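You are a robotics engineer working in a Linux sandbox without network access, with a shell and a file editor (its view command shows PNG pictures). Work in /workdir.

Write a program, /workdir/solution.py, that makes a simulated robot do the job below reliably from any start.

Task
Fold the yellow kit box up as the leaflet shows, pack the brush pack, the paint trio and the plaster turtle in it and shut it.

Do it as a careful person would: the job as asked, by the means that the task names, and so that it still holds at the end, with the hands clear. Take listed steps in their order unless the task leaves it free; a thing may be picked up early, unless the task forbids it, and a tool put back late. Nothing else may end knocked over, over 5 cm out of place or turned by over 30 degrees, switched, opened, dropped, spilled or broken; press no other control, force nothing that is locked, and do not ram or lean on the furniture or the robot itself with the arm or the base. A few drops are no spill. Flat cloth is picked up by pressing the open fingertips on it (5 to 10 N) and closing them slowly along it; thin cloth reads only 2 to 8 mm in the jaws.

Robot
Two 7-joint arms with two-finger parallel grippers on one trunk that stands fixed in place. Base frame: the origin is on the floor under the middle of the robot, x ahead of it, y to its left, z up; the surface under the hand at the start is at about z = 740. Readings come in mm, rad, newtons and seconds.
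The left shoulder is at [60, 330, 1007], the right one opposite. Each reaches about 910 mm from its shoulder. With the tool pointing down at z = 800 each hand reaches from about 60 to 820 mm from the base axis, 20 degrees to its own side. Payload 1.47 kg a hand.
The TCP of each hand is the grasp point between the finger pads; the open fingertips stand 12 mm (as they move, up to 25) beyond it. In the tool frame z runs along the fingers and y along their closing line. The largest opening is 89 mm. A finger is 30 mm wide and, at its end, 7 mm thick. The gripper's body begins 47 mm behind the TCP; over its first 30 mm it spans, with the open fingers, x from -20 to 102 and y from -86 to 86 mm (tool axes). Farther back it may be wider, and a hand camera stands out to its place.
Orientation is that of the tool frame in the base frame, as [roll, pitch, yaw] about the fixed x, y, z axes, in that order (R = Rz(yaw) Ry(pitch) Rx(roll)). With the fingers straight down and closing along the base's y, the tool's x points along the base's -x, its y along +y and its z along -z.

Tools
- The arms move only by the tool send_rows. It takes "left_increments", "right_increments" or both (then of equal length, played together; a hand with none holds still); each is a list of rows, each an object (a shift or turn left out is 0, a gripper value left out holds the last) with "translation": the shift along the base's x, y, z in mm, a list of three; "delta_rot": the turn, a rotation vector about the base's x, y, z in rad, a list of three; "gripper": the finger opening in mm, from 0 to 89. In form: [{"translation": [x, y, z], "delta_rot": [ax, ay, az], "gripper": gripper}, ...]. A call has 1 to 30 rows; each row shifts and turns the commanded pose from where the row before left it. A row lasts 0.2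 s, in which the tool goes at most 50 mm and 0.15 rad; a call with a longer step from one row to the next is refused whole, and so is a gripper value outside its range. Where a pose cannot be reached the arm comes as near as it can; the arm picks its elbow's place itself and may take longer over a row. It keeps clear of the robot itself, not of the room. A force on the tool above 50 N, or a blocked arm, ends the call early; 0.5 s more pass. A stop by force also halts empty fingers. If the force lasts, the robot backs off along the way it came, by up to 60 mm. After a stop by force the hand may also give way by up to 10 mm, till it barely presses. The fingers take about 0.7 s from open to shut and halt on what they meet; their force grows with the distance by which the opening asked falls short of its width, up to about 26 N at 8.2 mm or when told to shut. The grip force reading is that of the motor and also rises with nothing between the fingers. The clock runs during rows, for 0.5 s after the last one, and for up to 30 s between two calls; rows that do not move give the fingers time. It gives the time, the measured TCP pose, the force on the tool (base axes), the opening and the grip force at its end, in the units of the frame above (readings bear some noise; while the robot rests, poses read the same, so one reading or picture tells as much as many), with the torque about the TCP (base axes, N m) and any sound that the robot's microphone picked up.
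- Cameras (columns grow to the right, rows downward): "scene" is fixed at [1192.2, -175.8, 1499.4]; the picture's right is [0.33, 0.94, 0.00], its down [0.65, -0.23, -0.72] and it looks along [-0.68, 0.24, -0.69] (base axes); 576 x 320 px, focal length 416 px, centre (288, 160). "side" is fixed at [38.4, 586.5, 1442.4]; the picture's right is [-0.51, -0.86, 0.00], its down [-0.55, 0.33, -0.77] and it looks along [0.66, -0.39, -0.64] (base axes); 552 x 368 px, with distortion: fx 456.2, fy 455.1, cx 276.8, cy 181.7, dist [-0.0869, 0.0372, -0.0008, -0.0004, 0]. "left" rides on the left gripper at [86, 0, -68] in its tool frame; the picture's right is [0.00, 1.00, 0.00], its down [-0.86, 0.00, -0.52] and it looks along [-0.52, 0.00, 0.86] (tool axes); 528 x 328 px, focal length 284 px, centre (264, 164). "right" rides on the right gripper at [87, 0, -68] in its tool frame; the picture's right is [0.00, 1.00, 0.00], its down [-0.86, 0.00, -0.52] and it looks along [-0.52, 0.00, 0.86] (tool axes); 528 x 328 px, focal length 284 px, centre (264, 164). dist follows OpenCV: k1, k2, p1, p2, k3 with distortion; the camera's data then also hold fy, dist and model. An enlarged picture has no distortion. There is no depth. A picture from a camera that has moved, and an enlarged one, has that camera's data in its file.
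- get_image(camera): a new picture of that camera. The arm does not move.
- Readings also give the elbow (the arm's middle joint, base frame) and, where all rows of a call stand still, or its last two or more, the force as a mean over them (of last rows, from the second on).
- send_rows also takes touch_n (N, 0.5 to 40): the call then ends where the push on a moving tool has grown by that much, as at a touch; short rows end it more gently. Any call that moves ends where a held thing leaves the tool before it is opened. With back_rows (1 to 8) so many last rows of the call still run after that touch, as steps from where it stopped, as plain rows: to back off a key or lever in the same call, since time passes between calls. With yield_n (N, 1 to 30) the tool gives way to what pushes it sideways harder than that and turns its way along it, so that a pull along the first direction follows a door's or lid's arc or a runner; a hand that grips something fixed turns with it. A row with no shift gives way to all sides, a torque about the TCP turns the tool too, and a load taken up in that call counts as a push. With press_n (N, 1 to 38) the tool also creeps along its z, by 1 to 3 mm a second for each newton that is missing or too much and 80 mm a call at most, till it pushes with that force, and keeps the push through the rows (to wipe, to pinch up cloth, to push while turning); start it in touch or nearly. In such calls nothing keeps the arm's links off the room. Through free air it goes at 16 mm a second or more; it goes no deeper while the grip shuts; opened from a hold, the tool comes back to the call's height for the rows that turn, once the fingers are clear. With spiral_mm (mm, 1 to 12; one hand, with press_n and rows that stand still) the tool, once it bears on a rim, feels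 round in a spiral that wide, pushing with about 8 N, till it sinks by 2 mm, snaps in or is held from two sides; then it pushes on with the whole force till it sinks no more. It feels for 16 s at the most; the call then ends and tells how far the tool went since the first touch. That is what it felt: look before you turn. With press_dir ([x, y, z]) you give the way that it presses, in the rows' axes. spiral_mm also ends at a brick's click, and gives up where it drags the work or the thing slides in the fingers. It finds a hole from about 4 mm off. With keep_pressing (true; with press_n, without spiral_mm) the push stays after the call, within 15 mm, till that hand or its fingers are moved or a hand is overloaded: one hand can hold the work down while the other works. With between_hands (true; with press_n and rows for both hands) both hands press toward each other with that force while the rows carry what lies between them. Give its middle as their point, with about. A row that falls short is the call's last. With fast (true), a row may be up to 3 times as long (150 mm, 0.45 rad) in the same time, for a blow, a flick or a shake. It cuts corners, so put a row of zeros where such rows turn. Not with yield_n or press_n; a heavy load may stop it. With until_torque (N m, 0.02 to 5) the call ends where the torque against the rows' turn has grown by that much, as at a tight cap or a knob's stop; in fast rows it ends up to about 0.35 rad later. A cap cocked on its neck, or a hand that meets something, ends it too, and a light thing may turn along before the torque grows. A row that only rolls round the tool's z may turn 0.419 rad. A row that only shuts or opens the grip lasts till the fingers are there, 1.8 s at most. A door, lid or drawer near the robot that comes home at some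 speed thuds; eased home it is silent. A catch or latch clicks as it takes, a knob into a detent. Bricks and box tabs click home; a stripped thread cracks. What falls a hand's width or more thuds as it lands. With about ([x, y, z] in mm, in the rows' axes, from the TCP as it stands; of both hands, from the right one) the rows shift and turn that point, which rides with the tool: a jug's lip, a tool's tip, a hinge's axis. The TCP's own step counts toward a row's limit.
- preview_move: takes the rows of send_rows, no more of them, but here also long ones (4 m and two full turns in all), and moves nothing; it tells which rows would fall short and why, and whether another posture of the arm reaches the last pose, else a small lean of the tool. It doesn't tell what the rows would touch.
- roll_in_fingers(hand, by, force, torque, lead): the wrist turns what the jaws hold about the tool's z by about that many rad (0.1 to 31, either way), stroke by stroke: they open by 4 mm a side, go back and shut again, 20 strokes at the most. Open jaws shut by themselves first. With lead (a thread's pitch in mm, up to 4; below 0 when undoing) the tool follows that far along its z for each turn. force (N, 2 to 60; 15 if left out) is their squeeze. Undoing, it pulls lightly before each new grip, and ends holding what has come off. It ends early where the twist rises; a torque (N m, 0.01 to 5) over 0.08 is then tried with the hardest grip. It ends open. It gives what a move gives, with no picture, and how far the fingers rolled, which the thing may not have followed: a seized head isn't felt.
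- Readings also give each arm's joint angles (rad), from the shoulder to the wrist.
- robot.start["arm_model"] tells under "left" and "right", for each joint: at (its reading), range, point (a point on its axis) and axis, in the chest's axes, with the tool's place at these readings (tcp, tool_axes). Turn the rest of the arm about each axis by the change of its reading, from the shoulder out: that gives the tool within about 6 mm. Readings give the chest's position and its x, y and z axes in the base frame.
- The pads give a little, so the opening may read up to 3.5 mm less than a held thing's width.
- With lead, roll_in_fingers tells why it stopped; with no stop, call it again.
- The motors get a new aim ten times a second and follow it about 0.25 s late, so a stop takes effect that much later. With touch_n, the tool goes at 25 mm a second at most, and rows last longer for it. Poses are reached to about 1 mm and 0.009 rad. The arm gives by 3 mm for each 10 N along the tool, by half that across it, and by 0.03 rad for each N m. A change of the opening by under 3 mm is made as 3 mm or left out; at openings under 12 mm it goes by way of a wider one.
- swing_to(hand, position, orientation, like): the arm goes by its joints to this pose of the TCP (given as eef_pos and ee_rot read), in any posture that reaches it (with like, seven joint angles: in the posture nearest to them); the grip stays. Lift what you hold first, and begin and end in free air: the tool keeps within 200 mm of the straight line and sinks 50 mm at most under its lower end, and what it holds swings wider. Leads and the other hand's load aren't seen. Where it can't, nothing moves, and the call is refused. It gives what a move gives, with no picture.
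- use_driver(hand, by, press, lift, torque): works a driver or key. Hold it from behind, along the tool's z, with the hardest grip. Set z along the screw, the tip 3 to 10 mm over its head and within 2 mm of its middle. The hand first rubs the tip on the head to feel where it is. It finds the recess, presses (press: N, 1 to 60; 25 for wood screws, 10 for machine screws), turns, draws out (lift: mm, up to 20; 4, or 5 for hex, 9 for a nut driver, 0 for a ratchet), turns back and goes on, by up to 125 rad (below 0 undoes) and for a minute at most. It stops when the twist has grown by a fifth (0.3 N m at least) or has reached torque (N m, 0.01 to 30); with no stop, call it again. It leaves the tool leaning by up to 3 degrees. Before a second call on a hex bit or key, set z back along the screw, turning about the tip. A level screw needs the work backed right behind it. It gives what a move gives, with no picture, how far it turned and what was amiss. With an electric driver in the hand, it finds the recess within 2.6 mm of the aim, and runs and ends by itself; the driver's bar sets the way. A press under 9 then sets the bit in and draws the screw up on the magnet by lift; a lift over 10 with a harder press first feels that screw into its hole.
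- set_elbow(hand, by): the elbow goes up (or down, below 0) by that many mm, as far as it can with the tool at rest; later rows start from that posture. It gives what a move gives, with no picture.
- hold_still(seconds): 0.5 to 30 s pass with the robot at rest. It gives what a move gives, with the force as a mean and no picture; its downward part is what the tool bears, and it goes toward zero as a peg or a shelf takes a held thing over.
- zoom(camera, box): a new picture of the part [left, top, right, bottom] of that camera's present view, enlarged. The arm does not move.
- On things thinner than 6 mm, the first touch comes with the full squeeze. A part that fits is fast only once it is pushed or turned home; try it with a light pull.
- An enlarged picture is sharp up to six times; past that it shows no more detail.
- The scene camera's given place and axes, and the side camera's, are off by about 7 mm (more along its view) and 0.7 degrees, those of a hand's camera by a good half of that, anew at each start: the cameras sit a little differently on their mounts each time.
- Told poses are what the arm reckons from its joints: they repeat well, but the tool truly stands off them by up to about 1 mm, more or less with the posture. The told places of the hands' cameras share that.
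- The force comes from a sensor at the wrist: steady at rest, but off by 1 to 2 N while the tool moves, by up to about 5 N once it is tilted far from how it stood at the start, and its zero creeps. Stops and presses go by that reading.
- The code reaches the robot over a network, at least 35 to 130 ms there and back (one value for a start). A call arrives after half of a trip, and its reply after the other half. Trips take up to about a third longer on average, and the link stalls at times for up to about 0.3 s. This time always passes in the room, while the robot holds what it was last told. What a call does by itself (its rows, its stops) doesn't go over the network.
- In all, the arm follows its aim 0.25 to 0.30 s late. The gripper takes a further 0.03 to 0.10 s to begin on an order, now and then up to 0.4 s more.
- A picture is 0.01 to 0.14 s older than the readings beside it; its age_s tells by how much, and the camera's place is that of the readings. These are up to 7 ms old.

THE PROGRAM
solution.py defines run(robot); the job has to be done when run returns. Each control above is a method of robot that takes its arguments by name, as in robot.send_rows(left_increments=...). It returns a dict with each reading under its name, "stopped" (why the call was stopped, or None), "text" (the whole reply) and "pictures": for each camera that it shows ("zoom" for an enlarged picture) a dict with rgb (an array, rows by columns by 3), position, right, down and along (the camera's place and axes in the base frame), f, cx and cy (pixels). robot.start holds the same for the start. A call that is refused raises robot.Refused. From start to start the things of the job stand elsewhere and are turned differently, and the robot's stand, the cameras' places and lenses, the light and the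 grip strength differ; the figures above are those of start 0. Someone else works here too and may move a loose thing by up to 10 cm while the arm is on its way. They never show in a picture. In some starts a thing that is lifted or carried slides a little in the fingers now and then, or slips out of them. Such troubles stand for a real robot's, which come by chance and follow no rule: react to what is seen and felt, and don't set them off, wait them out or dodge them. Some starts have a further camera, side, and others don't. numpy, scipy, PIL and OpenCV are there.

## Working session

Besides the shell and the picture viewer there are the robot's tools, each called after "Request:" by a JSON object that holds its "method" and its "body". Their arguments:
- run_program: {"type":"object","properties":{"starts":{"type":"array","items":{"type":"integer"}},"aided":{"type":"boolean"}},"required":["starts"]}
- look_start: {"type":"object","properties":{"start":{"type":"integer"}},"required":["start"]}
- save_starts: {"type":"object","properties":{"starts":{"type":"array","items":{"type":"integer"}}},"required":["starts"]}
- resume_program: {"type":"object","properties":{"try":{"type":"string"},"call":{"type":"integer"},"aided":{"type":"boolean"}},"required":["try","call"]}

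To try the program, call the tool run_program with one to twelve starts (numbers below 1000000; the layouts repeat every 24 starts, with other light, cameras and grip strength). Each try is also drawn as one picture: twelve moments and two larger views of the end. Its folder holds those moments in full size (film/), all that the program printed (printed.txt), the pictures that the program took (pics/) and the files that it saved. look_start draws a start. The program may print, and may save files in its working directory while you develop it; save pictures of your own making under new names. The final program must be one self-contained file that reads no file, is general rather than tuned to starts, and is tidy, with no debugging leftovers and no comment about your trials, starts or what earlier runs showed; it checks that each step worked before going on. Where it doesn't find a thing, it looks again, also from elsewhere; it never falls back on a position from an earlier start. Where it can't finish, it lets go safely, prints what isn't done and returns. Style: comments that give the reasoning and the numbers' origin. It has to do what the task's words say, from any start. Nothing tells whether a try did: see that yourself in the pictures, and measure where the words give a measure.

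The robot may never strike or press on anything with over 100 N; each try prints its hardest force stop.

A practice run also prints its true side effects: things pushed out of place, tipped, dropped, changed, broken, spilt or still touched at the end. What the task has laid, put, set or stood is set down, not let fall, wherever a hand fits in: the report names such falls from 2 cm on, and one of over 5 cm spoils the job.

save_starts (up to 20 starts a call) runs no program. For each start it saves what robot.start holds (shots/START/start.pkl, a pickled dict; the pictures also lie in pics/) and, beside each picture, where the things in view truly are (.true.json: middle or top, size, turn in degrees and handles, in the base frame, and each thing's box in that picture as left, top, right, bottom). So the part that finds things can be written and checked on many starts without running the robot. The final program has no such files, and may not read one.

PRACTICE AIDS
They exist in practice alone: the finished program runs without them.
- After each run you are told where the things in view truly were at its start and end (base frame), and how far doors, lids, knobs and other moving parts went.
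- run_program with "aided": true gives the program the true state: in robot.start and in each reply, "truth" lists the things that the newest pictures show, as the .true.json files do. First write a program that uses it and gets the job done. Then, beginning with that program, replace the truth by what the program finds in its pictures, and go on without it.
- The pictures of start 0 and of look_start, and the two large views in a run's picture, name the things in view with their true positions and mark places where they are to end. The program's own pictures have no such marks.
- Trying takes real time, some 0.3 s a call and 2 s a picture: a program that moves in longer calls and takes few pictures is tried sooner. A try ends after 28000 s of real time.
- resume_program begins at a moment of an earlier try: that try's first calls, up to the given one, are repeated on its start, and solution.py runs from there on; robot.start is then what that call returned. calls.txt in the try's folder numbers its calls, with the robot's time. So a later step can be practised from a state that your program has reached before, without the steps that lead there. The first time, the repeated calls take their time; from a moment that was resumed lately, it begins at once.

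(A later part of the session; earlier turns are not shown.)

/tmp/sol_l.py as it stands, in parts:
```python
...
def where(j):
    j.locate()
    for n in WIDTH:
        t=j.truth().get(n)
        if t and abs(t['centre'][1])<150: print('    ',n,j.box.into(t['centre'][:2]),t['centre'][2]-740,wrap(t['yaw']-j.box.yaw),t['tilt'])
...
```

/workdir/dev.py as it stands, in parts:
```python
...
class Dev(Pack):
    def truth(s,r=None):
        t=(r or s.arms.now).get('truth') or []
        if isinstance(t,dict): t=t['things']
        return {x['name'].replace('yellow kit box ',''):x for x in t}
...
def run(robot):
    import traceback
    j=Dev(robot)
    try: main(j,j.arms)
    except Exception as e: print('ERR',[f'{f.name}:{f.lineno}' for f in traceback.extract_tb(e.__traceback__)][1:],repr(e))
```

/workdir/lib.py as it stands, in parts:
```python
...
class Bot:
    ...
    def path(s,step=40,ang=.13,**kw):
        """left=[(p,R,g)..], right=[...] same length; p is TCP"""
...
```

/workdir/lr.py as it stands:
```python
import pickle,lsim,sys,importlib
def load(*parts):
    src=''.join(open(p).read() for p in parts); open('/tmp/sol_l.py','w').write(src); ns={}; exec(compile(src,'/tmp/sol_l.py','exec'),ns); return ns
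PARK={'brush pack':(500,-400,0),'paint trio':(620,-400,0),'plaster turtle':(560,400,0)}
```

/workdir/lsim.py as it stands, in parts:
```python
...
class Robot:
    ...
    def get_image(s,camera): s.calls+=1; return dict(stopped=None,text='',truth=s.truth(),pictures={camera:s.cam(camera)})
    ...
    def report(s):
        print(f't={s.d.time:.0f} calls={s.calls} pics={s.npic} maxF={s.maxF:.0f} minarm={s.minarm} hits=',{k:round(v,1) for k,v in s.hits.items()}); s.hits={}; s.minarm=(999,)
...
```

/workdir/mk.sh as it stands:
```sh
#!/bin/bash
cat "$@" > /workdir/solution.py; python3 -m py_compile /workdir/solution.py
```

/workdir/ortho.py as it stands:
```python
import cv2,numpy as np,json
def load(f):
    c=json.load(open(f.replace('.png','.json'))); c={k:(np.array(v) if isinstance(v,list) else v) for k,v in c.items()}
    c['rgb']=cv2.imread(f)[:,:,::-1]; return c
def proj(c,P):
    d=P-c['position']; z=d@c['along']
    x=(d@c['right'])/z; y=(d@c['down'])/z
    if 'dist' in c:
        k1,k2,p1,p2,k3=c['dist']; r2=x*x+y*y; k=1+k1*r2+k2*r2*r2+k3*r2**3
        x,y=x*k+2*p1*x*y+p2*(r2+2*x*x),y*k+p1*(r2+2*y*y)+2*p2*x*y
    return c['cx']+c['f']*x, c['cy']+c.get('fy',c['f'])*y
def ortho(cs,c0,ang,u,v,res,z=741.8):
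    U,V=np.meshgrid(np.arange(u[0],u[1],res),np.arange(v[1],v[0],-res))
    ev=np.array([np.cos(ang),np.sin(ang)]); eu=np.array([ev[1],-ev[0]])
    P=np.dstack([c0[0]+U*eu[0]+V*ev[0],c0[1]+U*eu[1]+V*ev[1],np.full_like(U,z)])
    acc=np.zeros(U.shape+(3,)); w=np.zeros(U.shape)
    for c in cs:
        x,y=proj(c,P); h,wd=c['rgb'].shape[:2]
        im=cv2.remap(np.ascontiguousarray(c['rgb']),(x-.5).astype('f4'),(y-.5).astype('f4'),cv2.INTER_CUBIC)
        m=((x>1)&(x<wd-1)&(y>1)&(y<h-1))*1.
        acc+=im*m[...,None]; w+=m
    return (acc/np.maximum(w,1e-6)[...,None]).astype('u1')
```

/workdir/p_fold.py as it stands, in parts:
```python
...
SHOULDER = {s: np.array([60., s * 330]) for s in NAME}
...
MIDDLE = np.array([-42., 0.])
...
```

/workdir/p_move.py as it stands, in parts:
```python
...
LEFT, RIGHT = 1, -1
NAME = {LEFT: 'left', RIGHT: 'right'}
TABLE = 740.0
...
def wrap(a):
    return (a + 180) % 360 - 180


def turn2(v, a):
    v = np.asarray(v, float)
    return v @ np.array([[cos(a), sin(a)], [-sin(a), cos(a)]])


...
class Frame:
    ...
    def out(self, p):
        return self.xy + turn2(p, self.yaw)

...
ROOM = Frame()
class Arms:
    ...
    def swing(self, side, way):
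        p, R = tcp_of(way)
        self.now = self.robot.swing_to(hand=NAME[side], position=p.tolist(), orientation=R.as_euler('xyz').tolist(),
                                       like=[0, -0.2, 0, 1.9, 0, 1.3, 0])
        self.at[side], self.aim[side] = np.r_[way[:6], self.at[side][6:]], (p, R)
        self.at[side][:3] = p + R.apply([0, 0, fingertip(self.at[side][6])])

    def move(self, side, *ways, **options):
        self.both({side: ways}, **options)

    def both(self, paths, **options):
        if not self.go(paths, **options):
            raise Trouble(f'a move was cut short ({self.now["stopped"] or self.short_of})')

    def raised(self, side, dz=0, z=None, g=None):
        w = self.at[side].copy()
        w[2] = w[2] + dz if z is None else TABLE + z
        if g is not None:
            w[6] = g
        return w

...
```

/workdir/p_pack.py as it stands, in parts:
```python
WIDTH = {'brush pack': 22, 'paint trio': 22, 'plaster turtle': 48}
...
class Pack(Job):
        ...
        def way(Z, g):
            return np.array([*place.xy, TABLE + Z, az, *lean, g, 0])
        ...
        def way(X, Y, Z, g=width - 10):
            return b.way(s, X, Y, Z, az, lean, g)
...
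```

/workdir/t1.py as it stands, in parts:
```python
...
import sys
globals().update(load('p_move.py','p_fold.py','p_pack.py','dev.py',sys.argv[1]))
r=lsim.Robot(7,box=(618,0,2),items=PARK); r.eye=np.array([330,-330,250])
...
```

View /workdir/v/a.png

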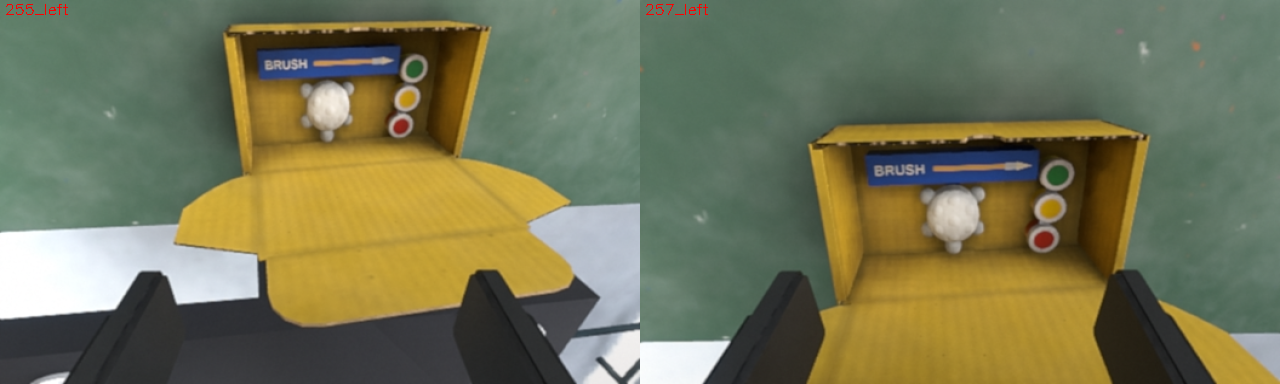

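```bash
cd /workdir; cat > /tmp/o.py <<'EOF'
import sys; sys.path.insert(0,'/workdir')
from ortho import *
import glob
ims=[]
for s in range(24):
    fs=[f for f in glob.glob(f'shots/{s}/pics/*.png') if 'scene' in f or 'side' in f]
    U,V=np.meshgrid(np.arange(800,-800,-5.),np.arange(1250,150,-5.)); P=np.dstack([V,U,U*0+740]); best=np.zeros(U.shape+(3,)); sc=np.full(U.shape,-999.)
    for f in glob.glob(f'shots/{s}/pics/*.png'):
        c=load(f); x,y=proj(c,P); h,w=c['rgb'].shape[:2]; ok=(x>0)&(x<w)&(y>0)&(y<h)&((P-c['position'])@c['along']>0)
        im=cv2.remap(np.ascontiguousarray(c['rgb']),x.astype('f4'),y.astype('f4'),cv2.INTER_LINEAR).astype(float)
        q=np.where(ok,im[...,1]-np.maximum(im[...,2],np.minimum(im[...,0],im[...,2]+60)),-999); m=q>sc; best[m]=im[m]; sc[m]=q[m]
    im=best[:,:,::-1].astype('u1').copy()
    for x in range(200,1250,200): im[(1250-x)//5,::4]=255
    for y in range(-600,601,200): im[::4,(800-y)//5]=255
    cv2.putText(im,str(s),(3,14),0,.5,(0,0,255),2); ims.append(im)
cv2.imwrite('v/a.png',np.vstack([np.hstack(ims[i:i+6]) for i in range(0,24,6)]))
EOF
python3 /tmp/o.py
```

```text
(no output)
```

View /workdir/v/a.png

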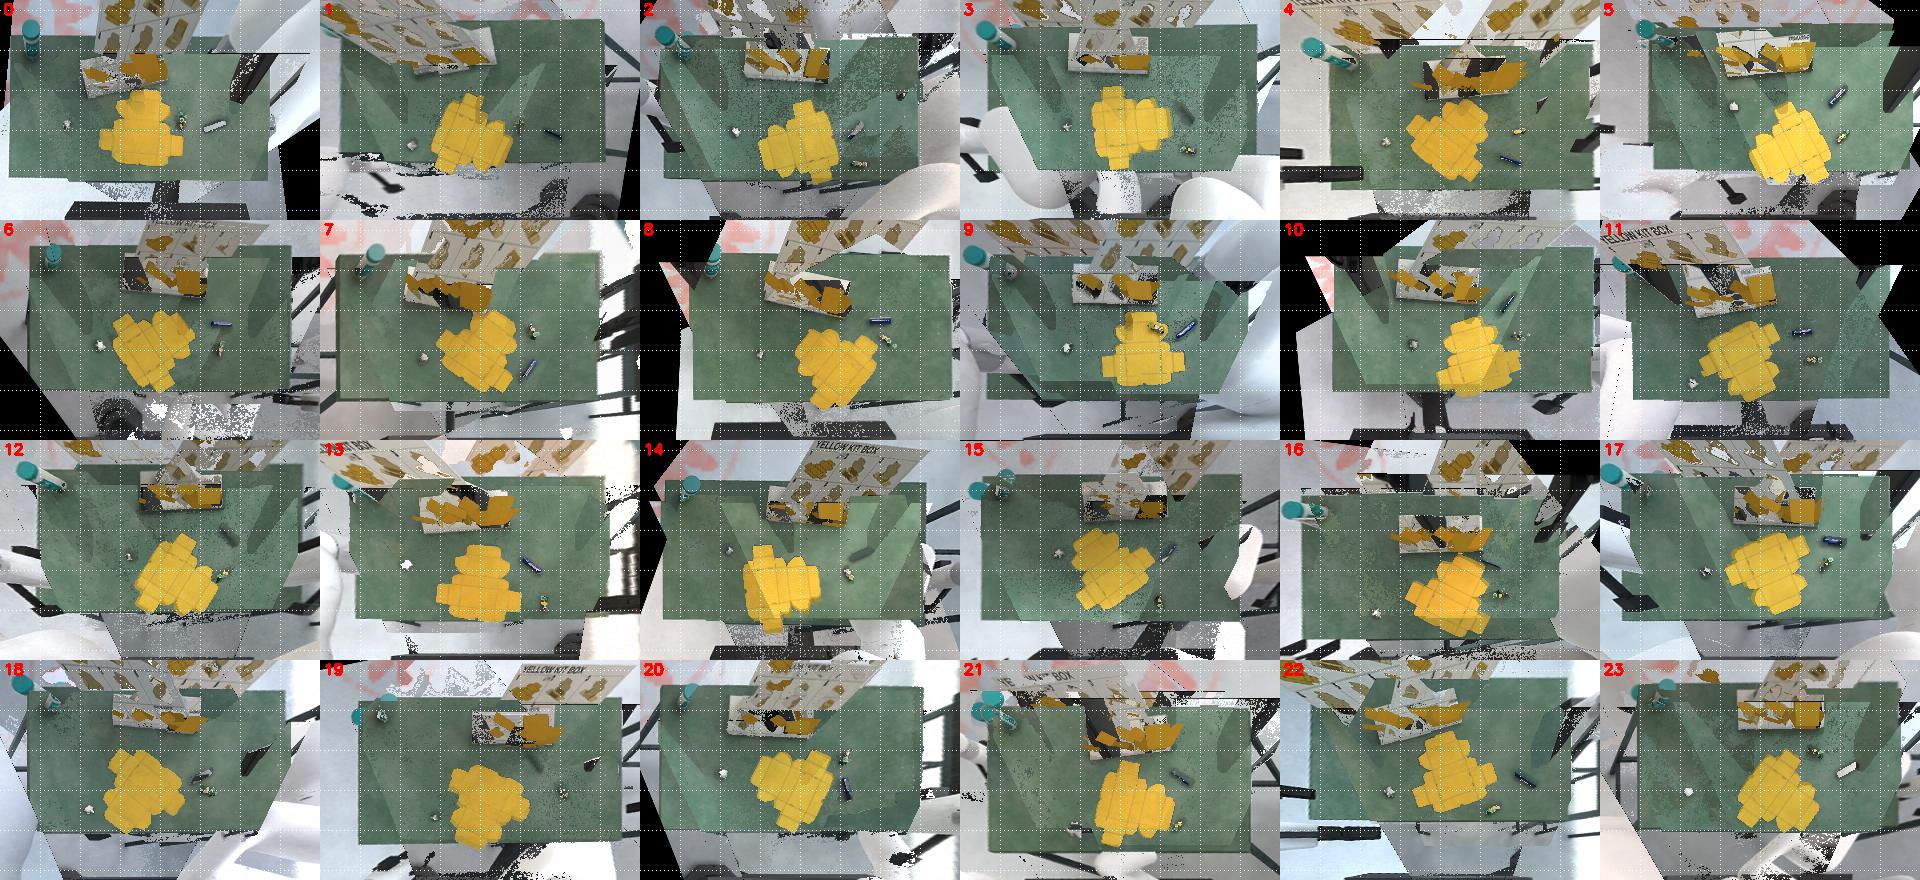

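```bash
cd /workdir; python3 - <<'EOF'
import pickle,numpy as np
for s in range(0,24,2):
    st=pickle.load(open(f'shots/{s}/start.pkl','rb')); print(s,*[np.round(st[k],1).tolist() for k in('left_eef_pos','left_ee_rot','right_eef_pos','right_ee_rot')], round(st['pictures']['left']['f']),round(st['pictures']['right']['f']),st['pictures']['left']['rgb'].shape,'dist' in st['pictures']['left'],'dist' in st['pictures']['right'])
EOF
cat > e22.py <<'EOF'
def main(j,a):
    import json
    r=j.robot; T={}
    def pic(s,tag):
        x=r.get_image(camera=NAME[s]); t=j.truth(x); T.update(t); LOG.append((tag,NAME[s],{k:v for k,v in t.items() if 'kit box ' not in k and k in('yellow kit box','brush pack','paint trio','plaster turtle','leaflet')}))
    LOG=[]
    T.update(j.truth(r.start))
    V=[(470,280,330,0,(-22,0)),(620,300,300,0,(-40,0)),(540,230,330,90,(0,-8))]
    a.both({s:[a.raised(s,z=330,g=89)] for s in NAME})
    for s in NAME: a.swing(s,ROOM.way(s,*V[0],89))
    for i,v in enumerate(V):
        if i: a.both({s:[ROOM.way(s,*v,89)] for s in NAME})
        for s in NAME: pic(s,'survey')
    b=T['yellow kit box']; j.box=Frame(*b['centre'][:2],wrap(b['yaw']-90)); m=j.box.out(MIDDLE)
    a.both({s:[ROOM.way(s,450,400,260,45,(0,10),89)] for s in NAME})
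    for s in NAME:
        for Z,az in((170,75),(120,-20)):
            a.move(s,np.array([*(m+turn2([10,0],s*az)),TABLE+Z,s*az,-8,s*12,89,0])); pic(s,'near')
        a.move(s,ROOM.way(s,450,400,200,20,(0,10),89))
    for n in WIDTH:
        t=T[n]; s=LEFT if t['centre'][1]>0 else RIGHT; az=s*((s*t['yaw']+70)%180-70); p=np.array(t['centre'][:2]); out=p-SHOULDER[s]; far=np.linalg.norm(out)
        a.move(s,np.array([*p,TABLE+90,az,*(-out/far*np.clip((far-660)/5,0,25)),89,0])); pic(s,n)
    json.dump(LOG,open('log.json','w'))
EOF
./mk.sh p_move.py p_fold.py p_pack.py dev.py e22.py; python3 - <<'EOF'
from lr import *
globals().update(load('p_move.py','p_fold.py','p_pack.py','dev.py','e22.py'))
for s in (10,16,8):
    r=lsim.Robot(s); run(r); r.report()
EOF
```

```text
0 [422.5, 189.1, 1006.3] [3.1, 0.0, 3.1] [433.4, -160.8, 1026.0] [-3.1, -0.0, -3.1] 284 284 (328, 528, 3) False False
2 [442.3, 135.2, 1033.5] [3.1, -0.0, -3.1] [545.9, -330.9, 1018.7] [-3.1, 0.0, 3.1] 284 284 (328, 528, 3) False False
4 [451.5, 103.9, 1000.8] [-3.1, 0.0, -3.1] [400.0, -233.0, 1081.5] [-3.1, 0.0, 3.1] 284 284 (328, 528, 3) False False
6 [442.5, 135.1, 1006.9] [-3.1, -0.0, -3.1] [407.4, -220.1, 1082.0] [3.1, 0.0, 3.1] 284 284 (328, 528, 3) False False
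8 [390.1, 28.9, 1077.9] [3.1, 0.0, -3.1] [431.3, -473.8, 1009.5] [3.1, 0.0, 3.1] 284 284 (328, 528, 3) False False
10 [513.1, 85.3, 1029.4] [3.1, 0.0, 3.1] [414.4, -350.8, 1062.1] [3.1, 0.0, -3.1] 284 284 (328, 528, 3) False False
12 [375.6, 111.6, 1081.3] [3.1, 0.0, -3.1] [437.0, -237.4, 1039.8] [-3.1, 0.0, -3.1] 284 284 (328, 528, 3) False False
14 [419.2, 194.9, 1010.5] [3.1, 0.0, 3.1] [444.1, -130.4, 994.5] [3.1, 0.0, 3.1] 284 284 (328, 528, 3) False False
16 [450.8, 104.3, 1027.4] [3.1, 0.0, -3.1] [442.5, -252.1, 1072.8] [3.1, 0.0, 3.1] 284 284 (328, 528, 3) False False
18 [495.0, 200.9, 977.7] [3.1, -0.0, 3.1] [420.4, -192.4, 1010.3] [-3.1, 0.0, 3.1] 284 284 (328, 528, 3) False False
20 [418.4, 198.0, 1013.1] [-3.1, 0.0, -3.1] [414.0, -206.1, 1045.7] [-3.1, 0.0, -3.1] 284 284 (328, 528, 3) False False
22 [511.8, 85.4, 995.0] [-3.1, 0.0, -3.1] [401.0, -231.6, 1058.6] [-3.1, 0.0, 3.1] 284 284 (328, 528, 3) False False
t=36 calls=28 pics=13 maxF=0 minarm=(np.float64(180.1701834385697), 'lump', 'body', 13) hits= {}
t=39 calls=28 pics=13 maxF=0 minarm=(np.float64(250.65834546983626), 'body', 'body', 1) hits= {}
t=38 calls=28 pics=13 maxF=0 minarm=(np.float64(168.93017701854234), 'lump', 'body', 13) hits= {}
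```

```bash
cd /workdir; sed -i '/a.raised(s,z=330,g=89)/d' e22.py; ./mk.sh p_move.py p_fold.py p_pack.py dev.py e22.py
```

```text
(no output)
```

Request:
{"method": "run_program", "body": {"starts": [24,25,29,32,33,34,38,40,42,45,46,47], "aided": true}}

```text
start 24: the program ran to its end; ended at 42 s after 27 calls; force stops 0; side effects: none; picture: runs/055_start24/film.png
truly, at the start (base frame, mm): yellow kit box middle [539.0, 91.0, 741.0], turned -95.0 degrees; brush pack middle [620.0, -279.0, 748.0], turned 111.0 degrees; yellow kit box inside top [543.0, 91.0, 742.0], turned -95.0 degrees; paint trio middle [637.0, -112.0, 749.0], turned 174.0 degrees; plaster turtle middle [620.0, 464.0, 749.0], turned 172.0 degrees; yellow kit box right inner wall middle [523.0, -87.0, 741.0], turned to -0.0 degrees (shut 90.0, open 0.0); yellow kit box right wall top middle [526.0, -58.0, 741.0], turned to -0.0 degrees (shut 90.0, open 0.0); yellow kit box right outer wall middle [528.0, -27.0, 741.0], turned to 0.0 degrees (shut 90.0, open 0.0); yellow kit box right back ear middle [607.0, -27.0, 741.0], turned to 0.0 degrees (shut 90.0, open 0.0); yellow kit box right front ear middle [451.0, -12.0, 741.0], turned to -0.0 degrees (shut 90.0, open 0.0); yellow kit box left front ear middle [472.0, 209.0, 741.0], turned to -0.0 degrees (shut 90.0, open 0.0); yellow kit box left inner wall middle [556.0, 269.0, 741.0], turned to -0.0 degrees (shut 90.0, open 0.0); yellow kit box left wall top middle [553.0, 240.0, 741.0], turned to -0.0 degrees (shut 90.0, open 0.0); yellow kit box left outer wall middle [550.0, 210.0, 741.0], turned to 0.0 degrees (shut 90.0, open 0.0); yellow kit box right lid wing middle [689.0, -26.0, 741.0], turned to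 0.0 degrees (shut 90.0, open 0.0); yellow kit box front wall middle [460.0, 98.0, 741.0], turned to 0.0 degrees (shut 90.0, open 0.0)
truly, at the end (base frame, mm): yellow kit box middle [539.0, 91.0, 741.0], turned -95.0 degrees; brush pack middle [620.0, -279.0, 748.0], turned 111.0 degrees; yellow kit box inside top [543.0, 91.0, 742.0], turned -95.0 degrees; paint trio middle [637.0, -112.0, 749.0], turned 174.0 degrees; plaster turtle middle [620.0, 464.0, 749.0], turned 172.0 degrees; yellow kit box right back ear middle [607.0, -27.0, 741.0], turned to 0.0 degrees (shut 90.0, open 0.0); yellow kit box right lid wing middle [689.0, -26.0, 741.0], turned to 0.0 degrees (shut 90.0, open 0.0); yellow kit box right inner wall middle [523.0, -87.0, 741.0], turned to -0.0 degrees (shut 90.0, open 0.0); yellow kit box right wall top middle [526.0, -58.0, 741.0], turned to -0.0 degrees (shut 90.0, open 0.0); yellow kit box right outer wall middle [528.0, -27.0, 741.0], turned to 0.0 degrees (shut 90.0, open 0.0); yellow kit box back wall middle [619.0, 84.0, 741.0], turned to 0.0 degrees (shut 90.0, open 0.0); yellow kit box lid middle [698.0, 77.0, 741.0], turned to -0.0 degrees (shut 90.0, open 0.0); yellow kit box left inner wall middle [556.0, 269.0, 741.0], turned to -0.0 degrees (shut 90.0, open 0.0); yellow kit box right front ear middle [451.0, -12.0, 741.0], turned to -0.0 degrees (shut 90.0, open 0.0); yellow kit box tuck flap middle [773.0, 70.0, 741.0], turned to -0.0 degrees (shut 90.0, open 0.0); yellow kit box left wall top middle [553.0, 240.0, 741.0], turned to -0.0 degrees (shut 90.0, open 0.0)
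truly, parts that move: yellow kit box right inner wall turns from 90 (shut) to 0 (open) degrees: -0 at the start, -0 to -0 on the way, -0 at the end; yellow kit box right wall top turns from 90 (shut) to 0 (open) degrees: -0 at the start, -0 to -0 on the way, -0 at the end; yellow kit box right outer wall turns from 90 (shut) to 0 (open) degrees: 0 at the start, 0 to 0 on the way, 0 at the end; yellow kit box right back ear turns from 90 (shut) to 0 (open) degrees: 0 at the start, 0 to 0 on the way, 0 at the end; yellow kit box right front ear turns from 90 (shut) to 0 (open) degrees: -0 at the start, -0 to -0 on the way, -0 at the end; yellow kit box left front ear turns from 90 (shut) to 0 (open) degrees: -0 at the start, -0 to -0 on the way, -0 at the end; yellow kit box left inner wall turns from 90 (shut) to 0 (open) degrees: -0 at the start, -0 to -0 on the way, -0 at the end; yellow kit box left wall top turns from 90 (shut) to 0 (open) degrees: -0 at the start, -0 to -0 on the way, -0 at the end

start 25: the program ran to its end; ended at 41 s after 27 calls; force stops 0; side effects: none; picture: runs/055_start25/film.png
truly, at the start (base frame, mm): yellow kit box middle [593.0, 106.0, 741.0], turned 157.0 degrees; brush pack middle [586.0, -363.0, 748.0], turned -113.0 degrees; yellow kit box inside top [591.0, 102.0, 742.0], turned 157.0 degrees; paint trio middle [623.0, -197.0, 749.0], turned 176.0 degrees; plaster turtle middle [536.0, 336.0, 749.0], turned -46.0 degrees; yellow kit box right inner wall middle [428.0, 176.0, 741.0], turned to -0.0 degrees (shut 90.0, open 0.0); yellow kit box right wall top middle [455.0, 164.0, 741.0], turned to -0.0 degrees (shut 90.0, open 0.0); yellow kit box right outer wall middle [483.0, 152.0, 741.0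], turned to -0.0 degrees (shut 90.0, open 0.0); yellow kit box tuck flap middle [501.0, -110.0, 741.0], turned to -0.0 degrees (shut 90.0, open 0.0); yellow kit box right front ear middle [521.0, 221.0, 741.0], turned to -0.0 degrees (shut 90.0, open 0.0); yellow kit box right back ear middle [460.0, 77.0, 741.0], turned to 0.0 degrees (shut 90.0, open 0.0); yellow kit box lid middle [531.0, -41.0, 741.0], turned to -0.0 degrees (shut 90.0, open 0.0); yellow kit box right lid wing middle [435.0, -2.0, 741.0], turned to 0.0 degrees (shut 90.0, open 0.0); yellow kit box front wall middle [624.0, 179.0, 741.0], turned to 0.0 degrees (shut 90.0, open 0.0); yellow kit box left lid wing middle [625.0, -82.0, 741.0], turned to 0.0 degrees (shut 90.0, open 0.0); yellow kit box back wall middle [561.0, 32.0, 741.0], turned to -0.0 degrees (shut 90.0, open 0.0)
truly, at the end (base frame, mm): yellow kit box middle [593.0, 106.0, 741.0], turned 157.0 degrees; brush pack middle [586.0, -363.0, 748.0], turned -113.0 degrees; yellow kit box inside top [591.0, 102.0, 742.0], turned 157.0 degrees; paint trio middle [623.0, -197.0, 749.0], turned 176.0 degrees; plaster turtle middle [536.0, 336.0, 749.0], turned -46.0 degrees; yellow kit box left lid wing middle [625.0, -82.0, 741.0], turned to 0.0 degrees (shut 90.0, open 0.0); yellow kit box right front ear middle [521.0, 221.0, 741.0], turned to -0.0 degrees (shut 90.0, open 0.0); yellow kit box tuck flap middle [501.0, -110.0, 741.0], turned to -0.0 degrees (shut 90.0, open 0.0); yellow kit box front wall middle [624.0, 179.0, 741.0], turned to 0.0 degrees (shut 90.0, open 0.0); yellow kit box lid middle [531.0, -41.0, 741.0], turned to -0.0 degrees (shut 90.0, open 0.0); yellow kit box right wall top middle [455.0, 164.0, 741.0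], turned to -0.0 degrees (shut 90.0, open 0.0); yellow kit box right outer wall middle [483.0, 152.0, 741.0], turned to -0.0 degrees (shut 90.0, open 0.0); yellow kit box left back ear middle [664.0, -10.0, 741.0], turned to 0.0 degrees (shut 90.0, open 0.0); yellow kit box right inner wall middle [428.0, 176.0, 741.0], turned to -0.0 degrees (shut 90.0, open 0.0); yellow kit box back wall middle [561.0, 32.0, 741.0], turned to -0.0 degrees (shut 90.0, open 0.0); yellow kit box left wall top middle [730.0, 48.0, 741.0], turned to 0.0 degrees (shut 90.0, open 0.0)
truly, parts that move: yellow kit box right inner wall turns from 90 (shut) to 0 (open) degrees: -0 at the start, -0 to -0 on the way, -0 at the end; yellow kit box right wall top turns from 90 (shut) to 0 (open) degrees: -0 at the start, -0 to -0 on the way, -0 at the end; yellow kit box right outer wall turns from 90 (shut) to 0 (open) degrees: -0 at the start, -0 to -0 on the way, -0 at the end; yellow kit box tuck flap turns from 90 (shut) to 0 (open) degrees: -0 at the start, -0 to -0 on the way, -0 at the end; yellow kit box right front ear turns from 90 (shut) to 0 (open) degrees: -0 at the start, -0 to -0 on the way, -0 at the end; yellow kit box right back ear turns from 90 (shut) to 0 (open) degrees: 0 at the start, 0 to 0 on the way, 0 at the end; yellow kit box lid turns from 90 (shut) to 0 (open) degrees: -0 at the start, -0 to -0 on the way, -0 at the end; yellow kit box right lid wing turns from 90 (shut) to 0 (open) degrees: 0 at the start, 0 to 0 on the way, 0 at the end

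start 29: the program ran to its end; ended at 41 s after 27 calls; force stops 0; side effects: none; picture: runs/055_start29/film.png
truly, at the start (base frame, mm): yellow kit box middle [539.0, -201.0, 741.0], turned 27.0 degrees; brush pack middle [759.0, -379.0, 748.0], turned -41.0 degrees; yellow kit box inside top [537.0, -197.0, 742.0], turned 27.0 degrees; paint trio middle [562.0, -402.0, 749.0], turned 130.0 degrees; plaster turtle middle [717.0, 132.0, 749.0], turned -1.0 degrees; yellow kit box left front ear middle [475.0, -321.0, 741.0], turned to -0.0 degrees (shut 90.0, open 0.0); yellow kit box left inner wall middle [379.0, -281.0, 741.0], turned to -0.0 degrees (shut 90.0, open 0.0); yellow kit box left wall top middle [405.0, -268.0, 741.0], turned to -0.0 degrees (shut 90.0, open 0.0); yellow kit box left outer wall middle [432.0, -254.0, 741.0], turned to -0.0 degrees (shut 90.0, open 0.0); yellow kit box tuck flap middle [432.0, 9.0, 741.0], turned to -0.0 degrees (shut 90.0, open 0.0); yellow kit box lid middle [467.0, -59.0, 741.0], turned to -0.0 degrees (shut 90.0, open 0.0); yellow kit box front wall middle [575.0, -272.0, 741.0], turned to 0.0 degrees (shut 90.0, open 0.0); yellow kit box left back ear middle [404.0, -181.0, 741.0], turned to 0.0 degrees (shut 90.0, open 0.0); yellow kit box left lid wing middle [374.0, -104.0, 741.0], turned to 0.0 degrees (shut 90.0, open 0.0); yellow kit box right lid wing middle [558.0, -11.0, 741.0], turned to 0.0 degrees (shut 90.0, open 0.0); yellow kit box back wall middle [502.0, -129.0, 741.0], turned to -0.0 degrees (shut 90.0, open 0.0)
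truly, at the end (base frame, mm): yellow kit box middle [539.0, -201.0, 741.0], turned 27.0 degrees; brush pack middle [759.0, -379.0, 748.0], turned -41.0 degrees; yellow kit box inside top [537.0, -197.0, 742.0], turned 27.0 degrees; paint trio middle [562.0, -402.0, 749.0], turned 130.0 degrees; plaster turtle middle [717.0, 132.0, 749.0], turned -1.0 degrees; yellow kit box left front ear middle [475.0, -321.0, 741.0], turned to -0.0 degrees (shut 90.0, open 0.0); yellow kit box front wall middle [575.0, -272.0, 741.0], turned to 0.0 degrees (shut 90.0, open 0.0); yellow kit box left outer wall middle [432.0, -254.0, 741.0], turned to -0.0 degrees (shut 90.0, open 0.0); yellow kit box left wall top middle [405.0, -268.0, 741.0], turned to -0.0 degrees (shut 90.0, open 0.0); yellow kit box right lid wing middle [558.0, -11.0, 741.0], turned to 0.0 degrees (shut 90.0, open 0.0); yellow kit box right front ear middle [673.0, -220.0, 741.0], turned to -0.0 degrees (shut 90.0, open 0.0); yellow kit box left inner wall middle [379.0, -281.0, 741.0], turned to -0.0 degrees (shut 90.0, open 0.0); yellow kit box right back ear middle [602.0, -80.0, 741.0], turned to 0.0 degrees (shut 90.0, open 0.0); yellow kit box right inner wall middle [698.0, -120.0, 741.0], turned to 0.0 degrees (shut 90.0, open 0.0); yellow kit box right outer wall middle [645.0, -147.0, 741.0], turned to -0.0 degrees (shut 90.0, open 0.0); yellow kit box right wall top middle [672.0, -133.0, 741.0], turned to 0.0 degrees (shut 90.0, open 0.0)
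truly, parts that move: yellow kit box left front ear turns from 90 (shut) to 0 (open) degrees: -0 at the start, -0 to -0 on the way, -0 at the end; yellow kit box left inner wall turns from 90 (shut) to 0 (open) degrees: -0 at the start, -0 to -0 on the way, -0 at the end; yellow kit box left wall top turns from 90 (shut) to 0 (open) degrees: -0 at the start, -0 to -0 on the way, -0 at the end; yellow kit box left outer wall turns from 90 (shut) to 0 (open) degrees: -0 at the start, -0 to -0 on the way, -0 at the end; yellow kit box tuck flap turns from 90 (shut) to 0 (open) degrees: -0 at the start, -0 to -0 on the way, -0 at the end; yellow kit box lid turns from 90 (shut) to 0 (open) degrees: -0 at the start, -0 to -0 on the way, -0 at the end; yellow kit box front wall turns from 90 (shut) to 0 (open) degrees: 0 at the start, 0 to 0 on the way, 0 at the end; yellow kit box left back ear turns from 90 (shut) to 0 (open) degrees: 0 at the start, 0 to 0 on the way, 0 at the end

start 32: the program ran to its end; ended at 45 s after 27 calls; force stops 0; side effects: none; picture: runs/055_start32/film.png
truly, at the start (base frame, mm): yellow kit box middle [482.0, -216.0, 741.0], turned -39.0 degrees; brush pack middle [735.0, -396.0, 748.0], turned 93.0 degrees; yellow kit box inside top [485.0, -213.0, 742.0], turned -39.0 degrees; paint trio middle [643.0, -424.0, 749.0], turned 53.0 degrees; plaster turtle middle [583.0, 197.0, 749.0], turned -38.0 degrees; yellow kit box right front ear middle [519.0, -347.0, 741.0], turned to -0.0 degrees (shut 90.0, open 0.0); yellow kit box front wall middle [432.0, -278.0, 741.0], turned to 0.0 degrees (shut 90.0, open 0.0); yellow kit box right outer wall middle [575.0, -292.0, 741.0], turned to -0.0 degrees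 (shut 90.0, open 0.0); yellow kit box right wall top middle [598.0, -311.0, 741.0], turned to 0.0 degrees (shut 90.0, open 0.0); yellow kit box right inner wall middle [621.0, -330.0, 741.0], turned to 0.0 degrees (shut 90.0, open 0.0); yellow kit box left front ear middle [347.0, -207.0, 741.0], turned to -0.0 degrees (shut 90.0, open 0.0); yellow kit box left lid wing middle [504.0, -27.0, 741.0], turned to 0.0 degrees (shut 90.0, open 0.0); yellow kit box left back ear middle [446.0, -85.0, 741.0], turned to 0.0 degrees (shut 90.0, open 0.0); yellow kit box left inner wall middle [344.0, -103.0, 741.0], turned to -0.0 degrees (shut 90.0, open 0.0); yellow kit box right back ear middle [618.0, -226.0, 741.0], turned to 0.0 degrees (shut 90.0, open 0.0); yellow kit box left wall top middle [367.0, -122.0, 741.0], turned to -0.0 degrees (shut 90.0, open 0.0)
truly, at the end (base frame, mm): yellow kit box middle [482.0, -216.0, 741.0], turned -39.0 degrees; brush pack middle [735.0, -396.0, 748.0], turned 93.0 degrees; yellow kit box inside top [485.0, -213.0, 742.0], turned -39.0 degrees; paint trio middle [643.0, -424.0, 749.0], turned 53.0 degrees; plaster turtle middle [583.0, 197.0, 749.0], turned -38.0 degrees; yellow kit box right inner wall middle [621.0, -330.0, 741.0], turned to 0.0 degrees (shut 90.0, open 0.0); yellow kit box right wall top middle [598.0, -311.0, 741.0], turned to 0.0 degrees (shut 90.0, open 0.0); yellow kit box right front ear middle [519.0, -347.0, 741.0], turned to -0.0 degrees (shut 90.0, open 0.0); yellow kit box right outer wall middle [575.0, -292.0, 741.0], turned to -0.0 degrees (shut 90.0, open 0.0); yellow kit box right back ear middle [618.0, -226.0, 741.0], turned to 0.0 degrees (shut 90.0, open 0.0); yellow kit box tuck flap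 middle [631.0, -35.0, 741.0], turned to -0.0 degrees (shut 90.0, open 0.0); yellow kit box left lid wing middle [504.0, -27.0, 741.0], turned to 0.0 degrees (shut 90.0, open 0.0); yellow kit box front wall middle [432.0, -278.0, 741.0], turned to 0.0 degrees (shut 90.0, open 0.0); yellow kit box right lid wing middle [664.0, -157.0, 741.0], turned to 0.0 degrees (shut 90.0, open 0.0); yellow kit box lid middle [583.0, -93.0, 741.0], turned to -0.0 degrees (shut 90.0, open 0.0); yellow kit box back wall middle [533.0, -154.0, 741.0], turned to -0.0 degrees (shut 90.0, open 0.0)
truly, parts that move: yellow kit box right front ear turns from 90 (shut) to 0 (open) degrees: -0 at the start, -0 to -0 on the way, -0 at the end; yellow kit box front wall turns from 90 (shut) to 0 (open) degrees: 0 at the start, 0 to 0 on the way, 0 at the end; yellow kit box right outer wall turns from 90 (shut) to 0 (open) degrees: -0 at the start, -0 to -0 on the way, -0 at the end; yellow kit box right wall top turns from 90 (shut) to 0 (open) degrees: 0 at the start, 0 to 0 on the way, 0 at the end; yellow kit box right inner wall turns from 90 (shut) to 0 (open) degrees: 0 at the start, 0 to 0 on the way, 0 at the end; yellow kit box left front ear turns from 90 (shut) to 0 (open) degrees: -0 at the start, -0 to -0 on the way, -0 at the end; yellow kit box left lid wing turns from 90 (shut) to 0 (open) degrees: 0 at the start, 0 to 0 on the way, 0 at the end; yellow kit box left back ear turns from 90 (shut) to 0 (open) degrees: 0 at the start, 0 to 0 on the way, 0 at the end

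start 33: the program ran to its end; ended at 42 s after 27 calls; force stops 0; side effects: none; picture: runs/055_start33/film.png
truly, at the start (base frame, mm): yellow kit box middle [532.0, -116.0, 741.0], turned -87.0 degrees; brush pack middle [695.0, -331.0, 748.0], turned 130.0 degrees; yellow kit box inside top [536.0, -116.0, 742.0], turned -87.0 degrees; paint trio middle [701.0, -184.0, 751.0], turned -114.0 degrees; plaster turtle middle [614.0, 262.0, 749.0], turned -45.0 degrees; yellow kit box right inner wall middle [542.0, -295.0, 741.0], turned to 0.0 degrees (shut 90.0, open 0.0); yellow kit box right wall top middle [540.0, -265.0, 741.0], turned to 0.0 degrees (shut 90.0, open 0.0); yellow kit box right front ear middle [460.0, -231.0, 741.0], turned to -0.0 degrees (shut 90.0, open 0.0); yellow kit box right outer wall middle [539.0, -235.0, 741.0], turned to 0.0 degrees (shut 90.0, open 0.0); yellow kit box left inner wall middle [523.0, 63.0, 741.0], turned to -0.0 degrees (shut 90.0, open 0.0); yellow kit box left wall top middle [524.0, 33.0, 741.0], turned to -0.0 degrees (shut 90.0, open 0.0); yellow kit box left front ear middle [448.0, -9.0, 741.0], turned to -0.0 degrees (shut 90.0, open 0.0); yellow kit box left outer wall middle [526.0, 3.0, 741.0], turned to -0.0 degrees (shut 90.0, open 0.0); yellow kit box right back ear middle [616.0, -223.0, 741.0], turned to 0.0 degrees (shut 90.0, open 0.0); yellow kit box front wall middle [453.0, -120.0, 741.0], turned to -0.0 degrees (shut 90.0, open 0.0); yellow kit box left back ear middle [605.0, -1.0, 741.0], turned to 0.0 degrees (shut 90.0, open 0.0)
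truly, at the end (base frame, mm): yellow kit box middle [532.0, -116.0, 741.0], turned -87.0 degrees; brush pack middle [695.0, -331.0, 748.0], turned 130.0 degrees; yellow kit box inside top [536.0, -116.0, 742.0], turned -87.0 degrees; paint trio middle [701.0, -184.0, 751.0], turned -114.0 degrees; plaster turtle middle [614.0, 262.0, 749.0], turned -45.0 degrees; yellow kit box right lid wing middle [698.0, -211.0, 741.0], turned to 0.0 degrees (shut 90.0, open 0.0); yellow kit box lid middle [691.0, -108.0, 741.0], turned to -0.0 degrees (shut 90.0, open 0.0); yellow kit box right back ear middle [616.0, -223.0, 741.0], turned to 0.0 degrees (shut 90.0, open 0.0); yellow kit box tuck flap middle [767.0, -104.0, 741.0], turned to 0.0 degrees (shut 90.0, open 0.0); yellow kit box back wall middle [612.0, -112.0, 741.0], turned to -0.0 degrees (shut 90.0, open 0.0); yellow kit box right outer wall middle [539.0, -235.0, 741.0], turned to 0.0 degrees (shut 90.0, open 0.0); yellow kit box right wall top middle [540.0, -265.0, 741.0], turned to 0.0 degrees (shut 90.0, open 0.0); yellow kit box left lid wing middle [687.0, -4.0, 741.0], turned to 0.0 degrees (shut 90.0, open 0.0); yellow kit box right inner wall middle [542.0, -295.0, 741.0], turned to 0.0 degrees (shut 90.0, open 0.0); yellow kit box left back ear middle [605.0, -1.0, 741.0], turned to 0.0 degrees (shut 90.0, open 0.0); yellow kit box left inner wall middle [523.0, 63.0, 741.0], turned to -0.0 degrees (shut 90.0, open 0.0)
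truly, parts that move: yellow kit box right inner wall turns from 90 (shut) to 0 (open) degrees: 0 at the start, 0 to 0 on the way, 0 at the end; yellow kit box right wall top turns from 90 (shut) to 0 (open) degrees: 0 at the start, 0 to 0 on the way, 0 at the end; yellow kit box right front ear turns from 90 (shut) to 0 (open) degrees: -0 at the start, -0 to -0 on the way, -0 at the end; yellow kit box right outer wall turns from 90 (shut) to 0 (open) degrees: 0 at the start, 0 to 0 on the way, 0 at the end; yellow kit box left inner wall turns from 90 (shut) to 0 (open) degrees: -0 at the start, -0 to -0 on the way, -0 at the end; yellow kit box left wall top turns from 90 (shut) to 0 (open) degrees: -0 at the start, -0 to -0 on the way, -0 at the end; yellow kit box left front ear turns from 90 (shut) to 0 (open) degrees: -0 at the start, -0 to -0 on the way, -0 at the end; yellow kit box left outer wall turns from 90 (shut) to 0 (open) degrees: -0 at the start, -0 to -0 on the way, -0 at the end

start 34: the program ran to its end; ended at 43 s after 27 calls; force stops 0; side effects: none; picture: runs/055_start34/film.png
truly, at the start (base frame, mm): yellow kit box middle [506.0, -190.0, 741.0], turned -74.0 degrees; brush pack middle [834.0, -331.0, 748.0], turned -36.0 degrees; yellow kit box inside top [510.0, -189.0, 742.0], turned -74.0 degrees; paint trio middle [675.0, -372.0, 749.0], turned 92.0 degrees; plaster turtle middle [628.0, 143.0, 749.0], turned 177.0 degrees; yellow kit box left inner wall middle [457.0, -18.0, 741.0], turned to 0.0 degrees (shut 90.0, open 0.0); yellow kit box left wall top middle [465.0, -46.0, 741.0], turned to 0.0 degrees (shut 90.0, open 0.0); yellow kit box left outer wall middle [473.0, -75.0, 741.0], turned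 to -0.0 degrees (shut 90.0, open 0.0); yellow kit box left back ear middle [551.0, -62.0, 741.0], turned to 0.0 degrees (shut 90.0, open 0.0); yellow kit box left front ear middle [400.0, -105.0, 741.0], turned to -0.0 degrees (shut 90.0, open 0.0); yellow kit box left lid wing middle [631.0, -47.0, 741.0], turned to 0.0 degrees (shut 90.0, open 0.0); yellow kit box right front ear middle [461.0, -318.0, 741.0], turned to -0.0 degrees (shut 90.0, open 0.0); yellow kit box front wall middle [429.0, -212.0, 741.0], turned to 0.0 degrees (shut 90.0, open 0.0); yellow kit box right outer wall middle [538.0, -304.0, 741.0], turned to -0.0 degrees (shut 90.0, open 0.0); yellow kit box right wall top middle [547.0, -334.0, 741.0], turned to 0.0 degrees (shut 90.0, open 0.0); yellow kit box back wall middle [583.0, -168.0, 741.0], turned to -0.0 degrees (shut 90.0, open 0.0)
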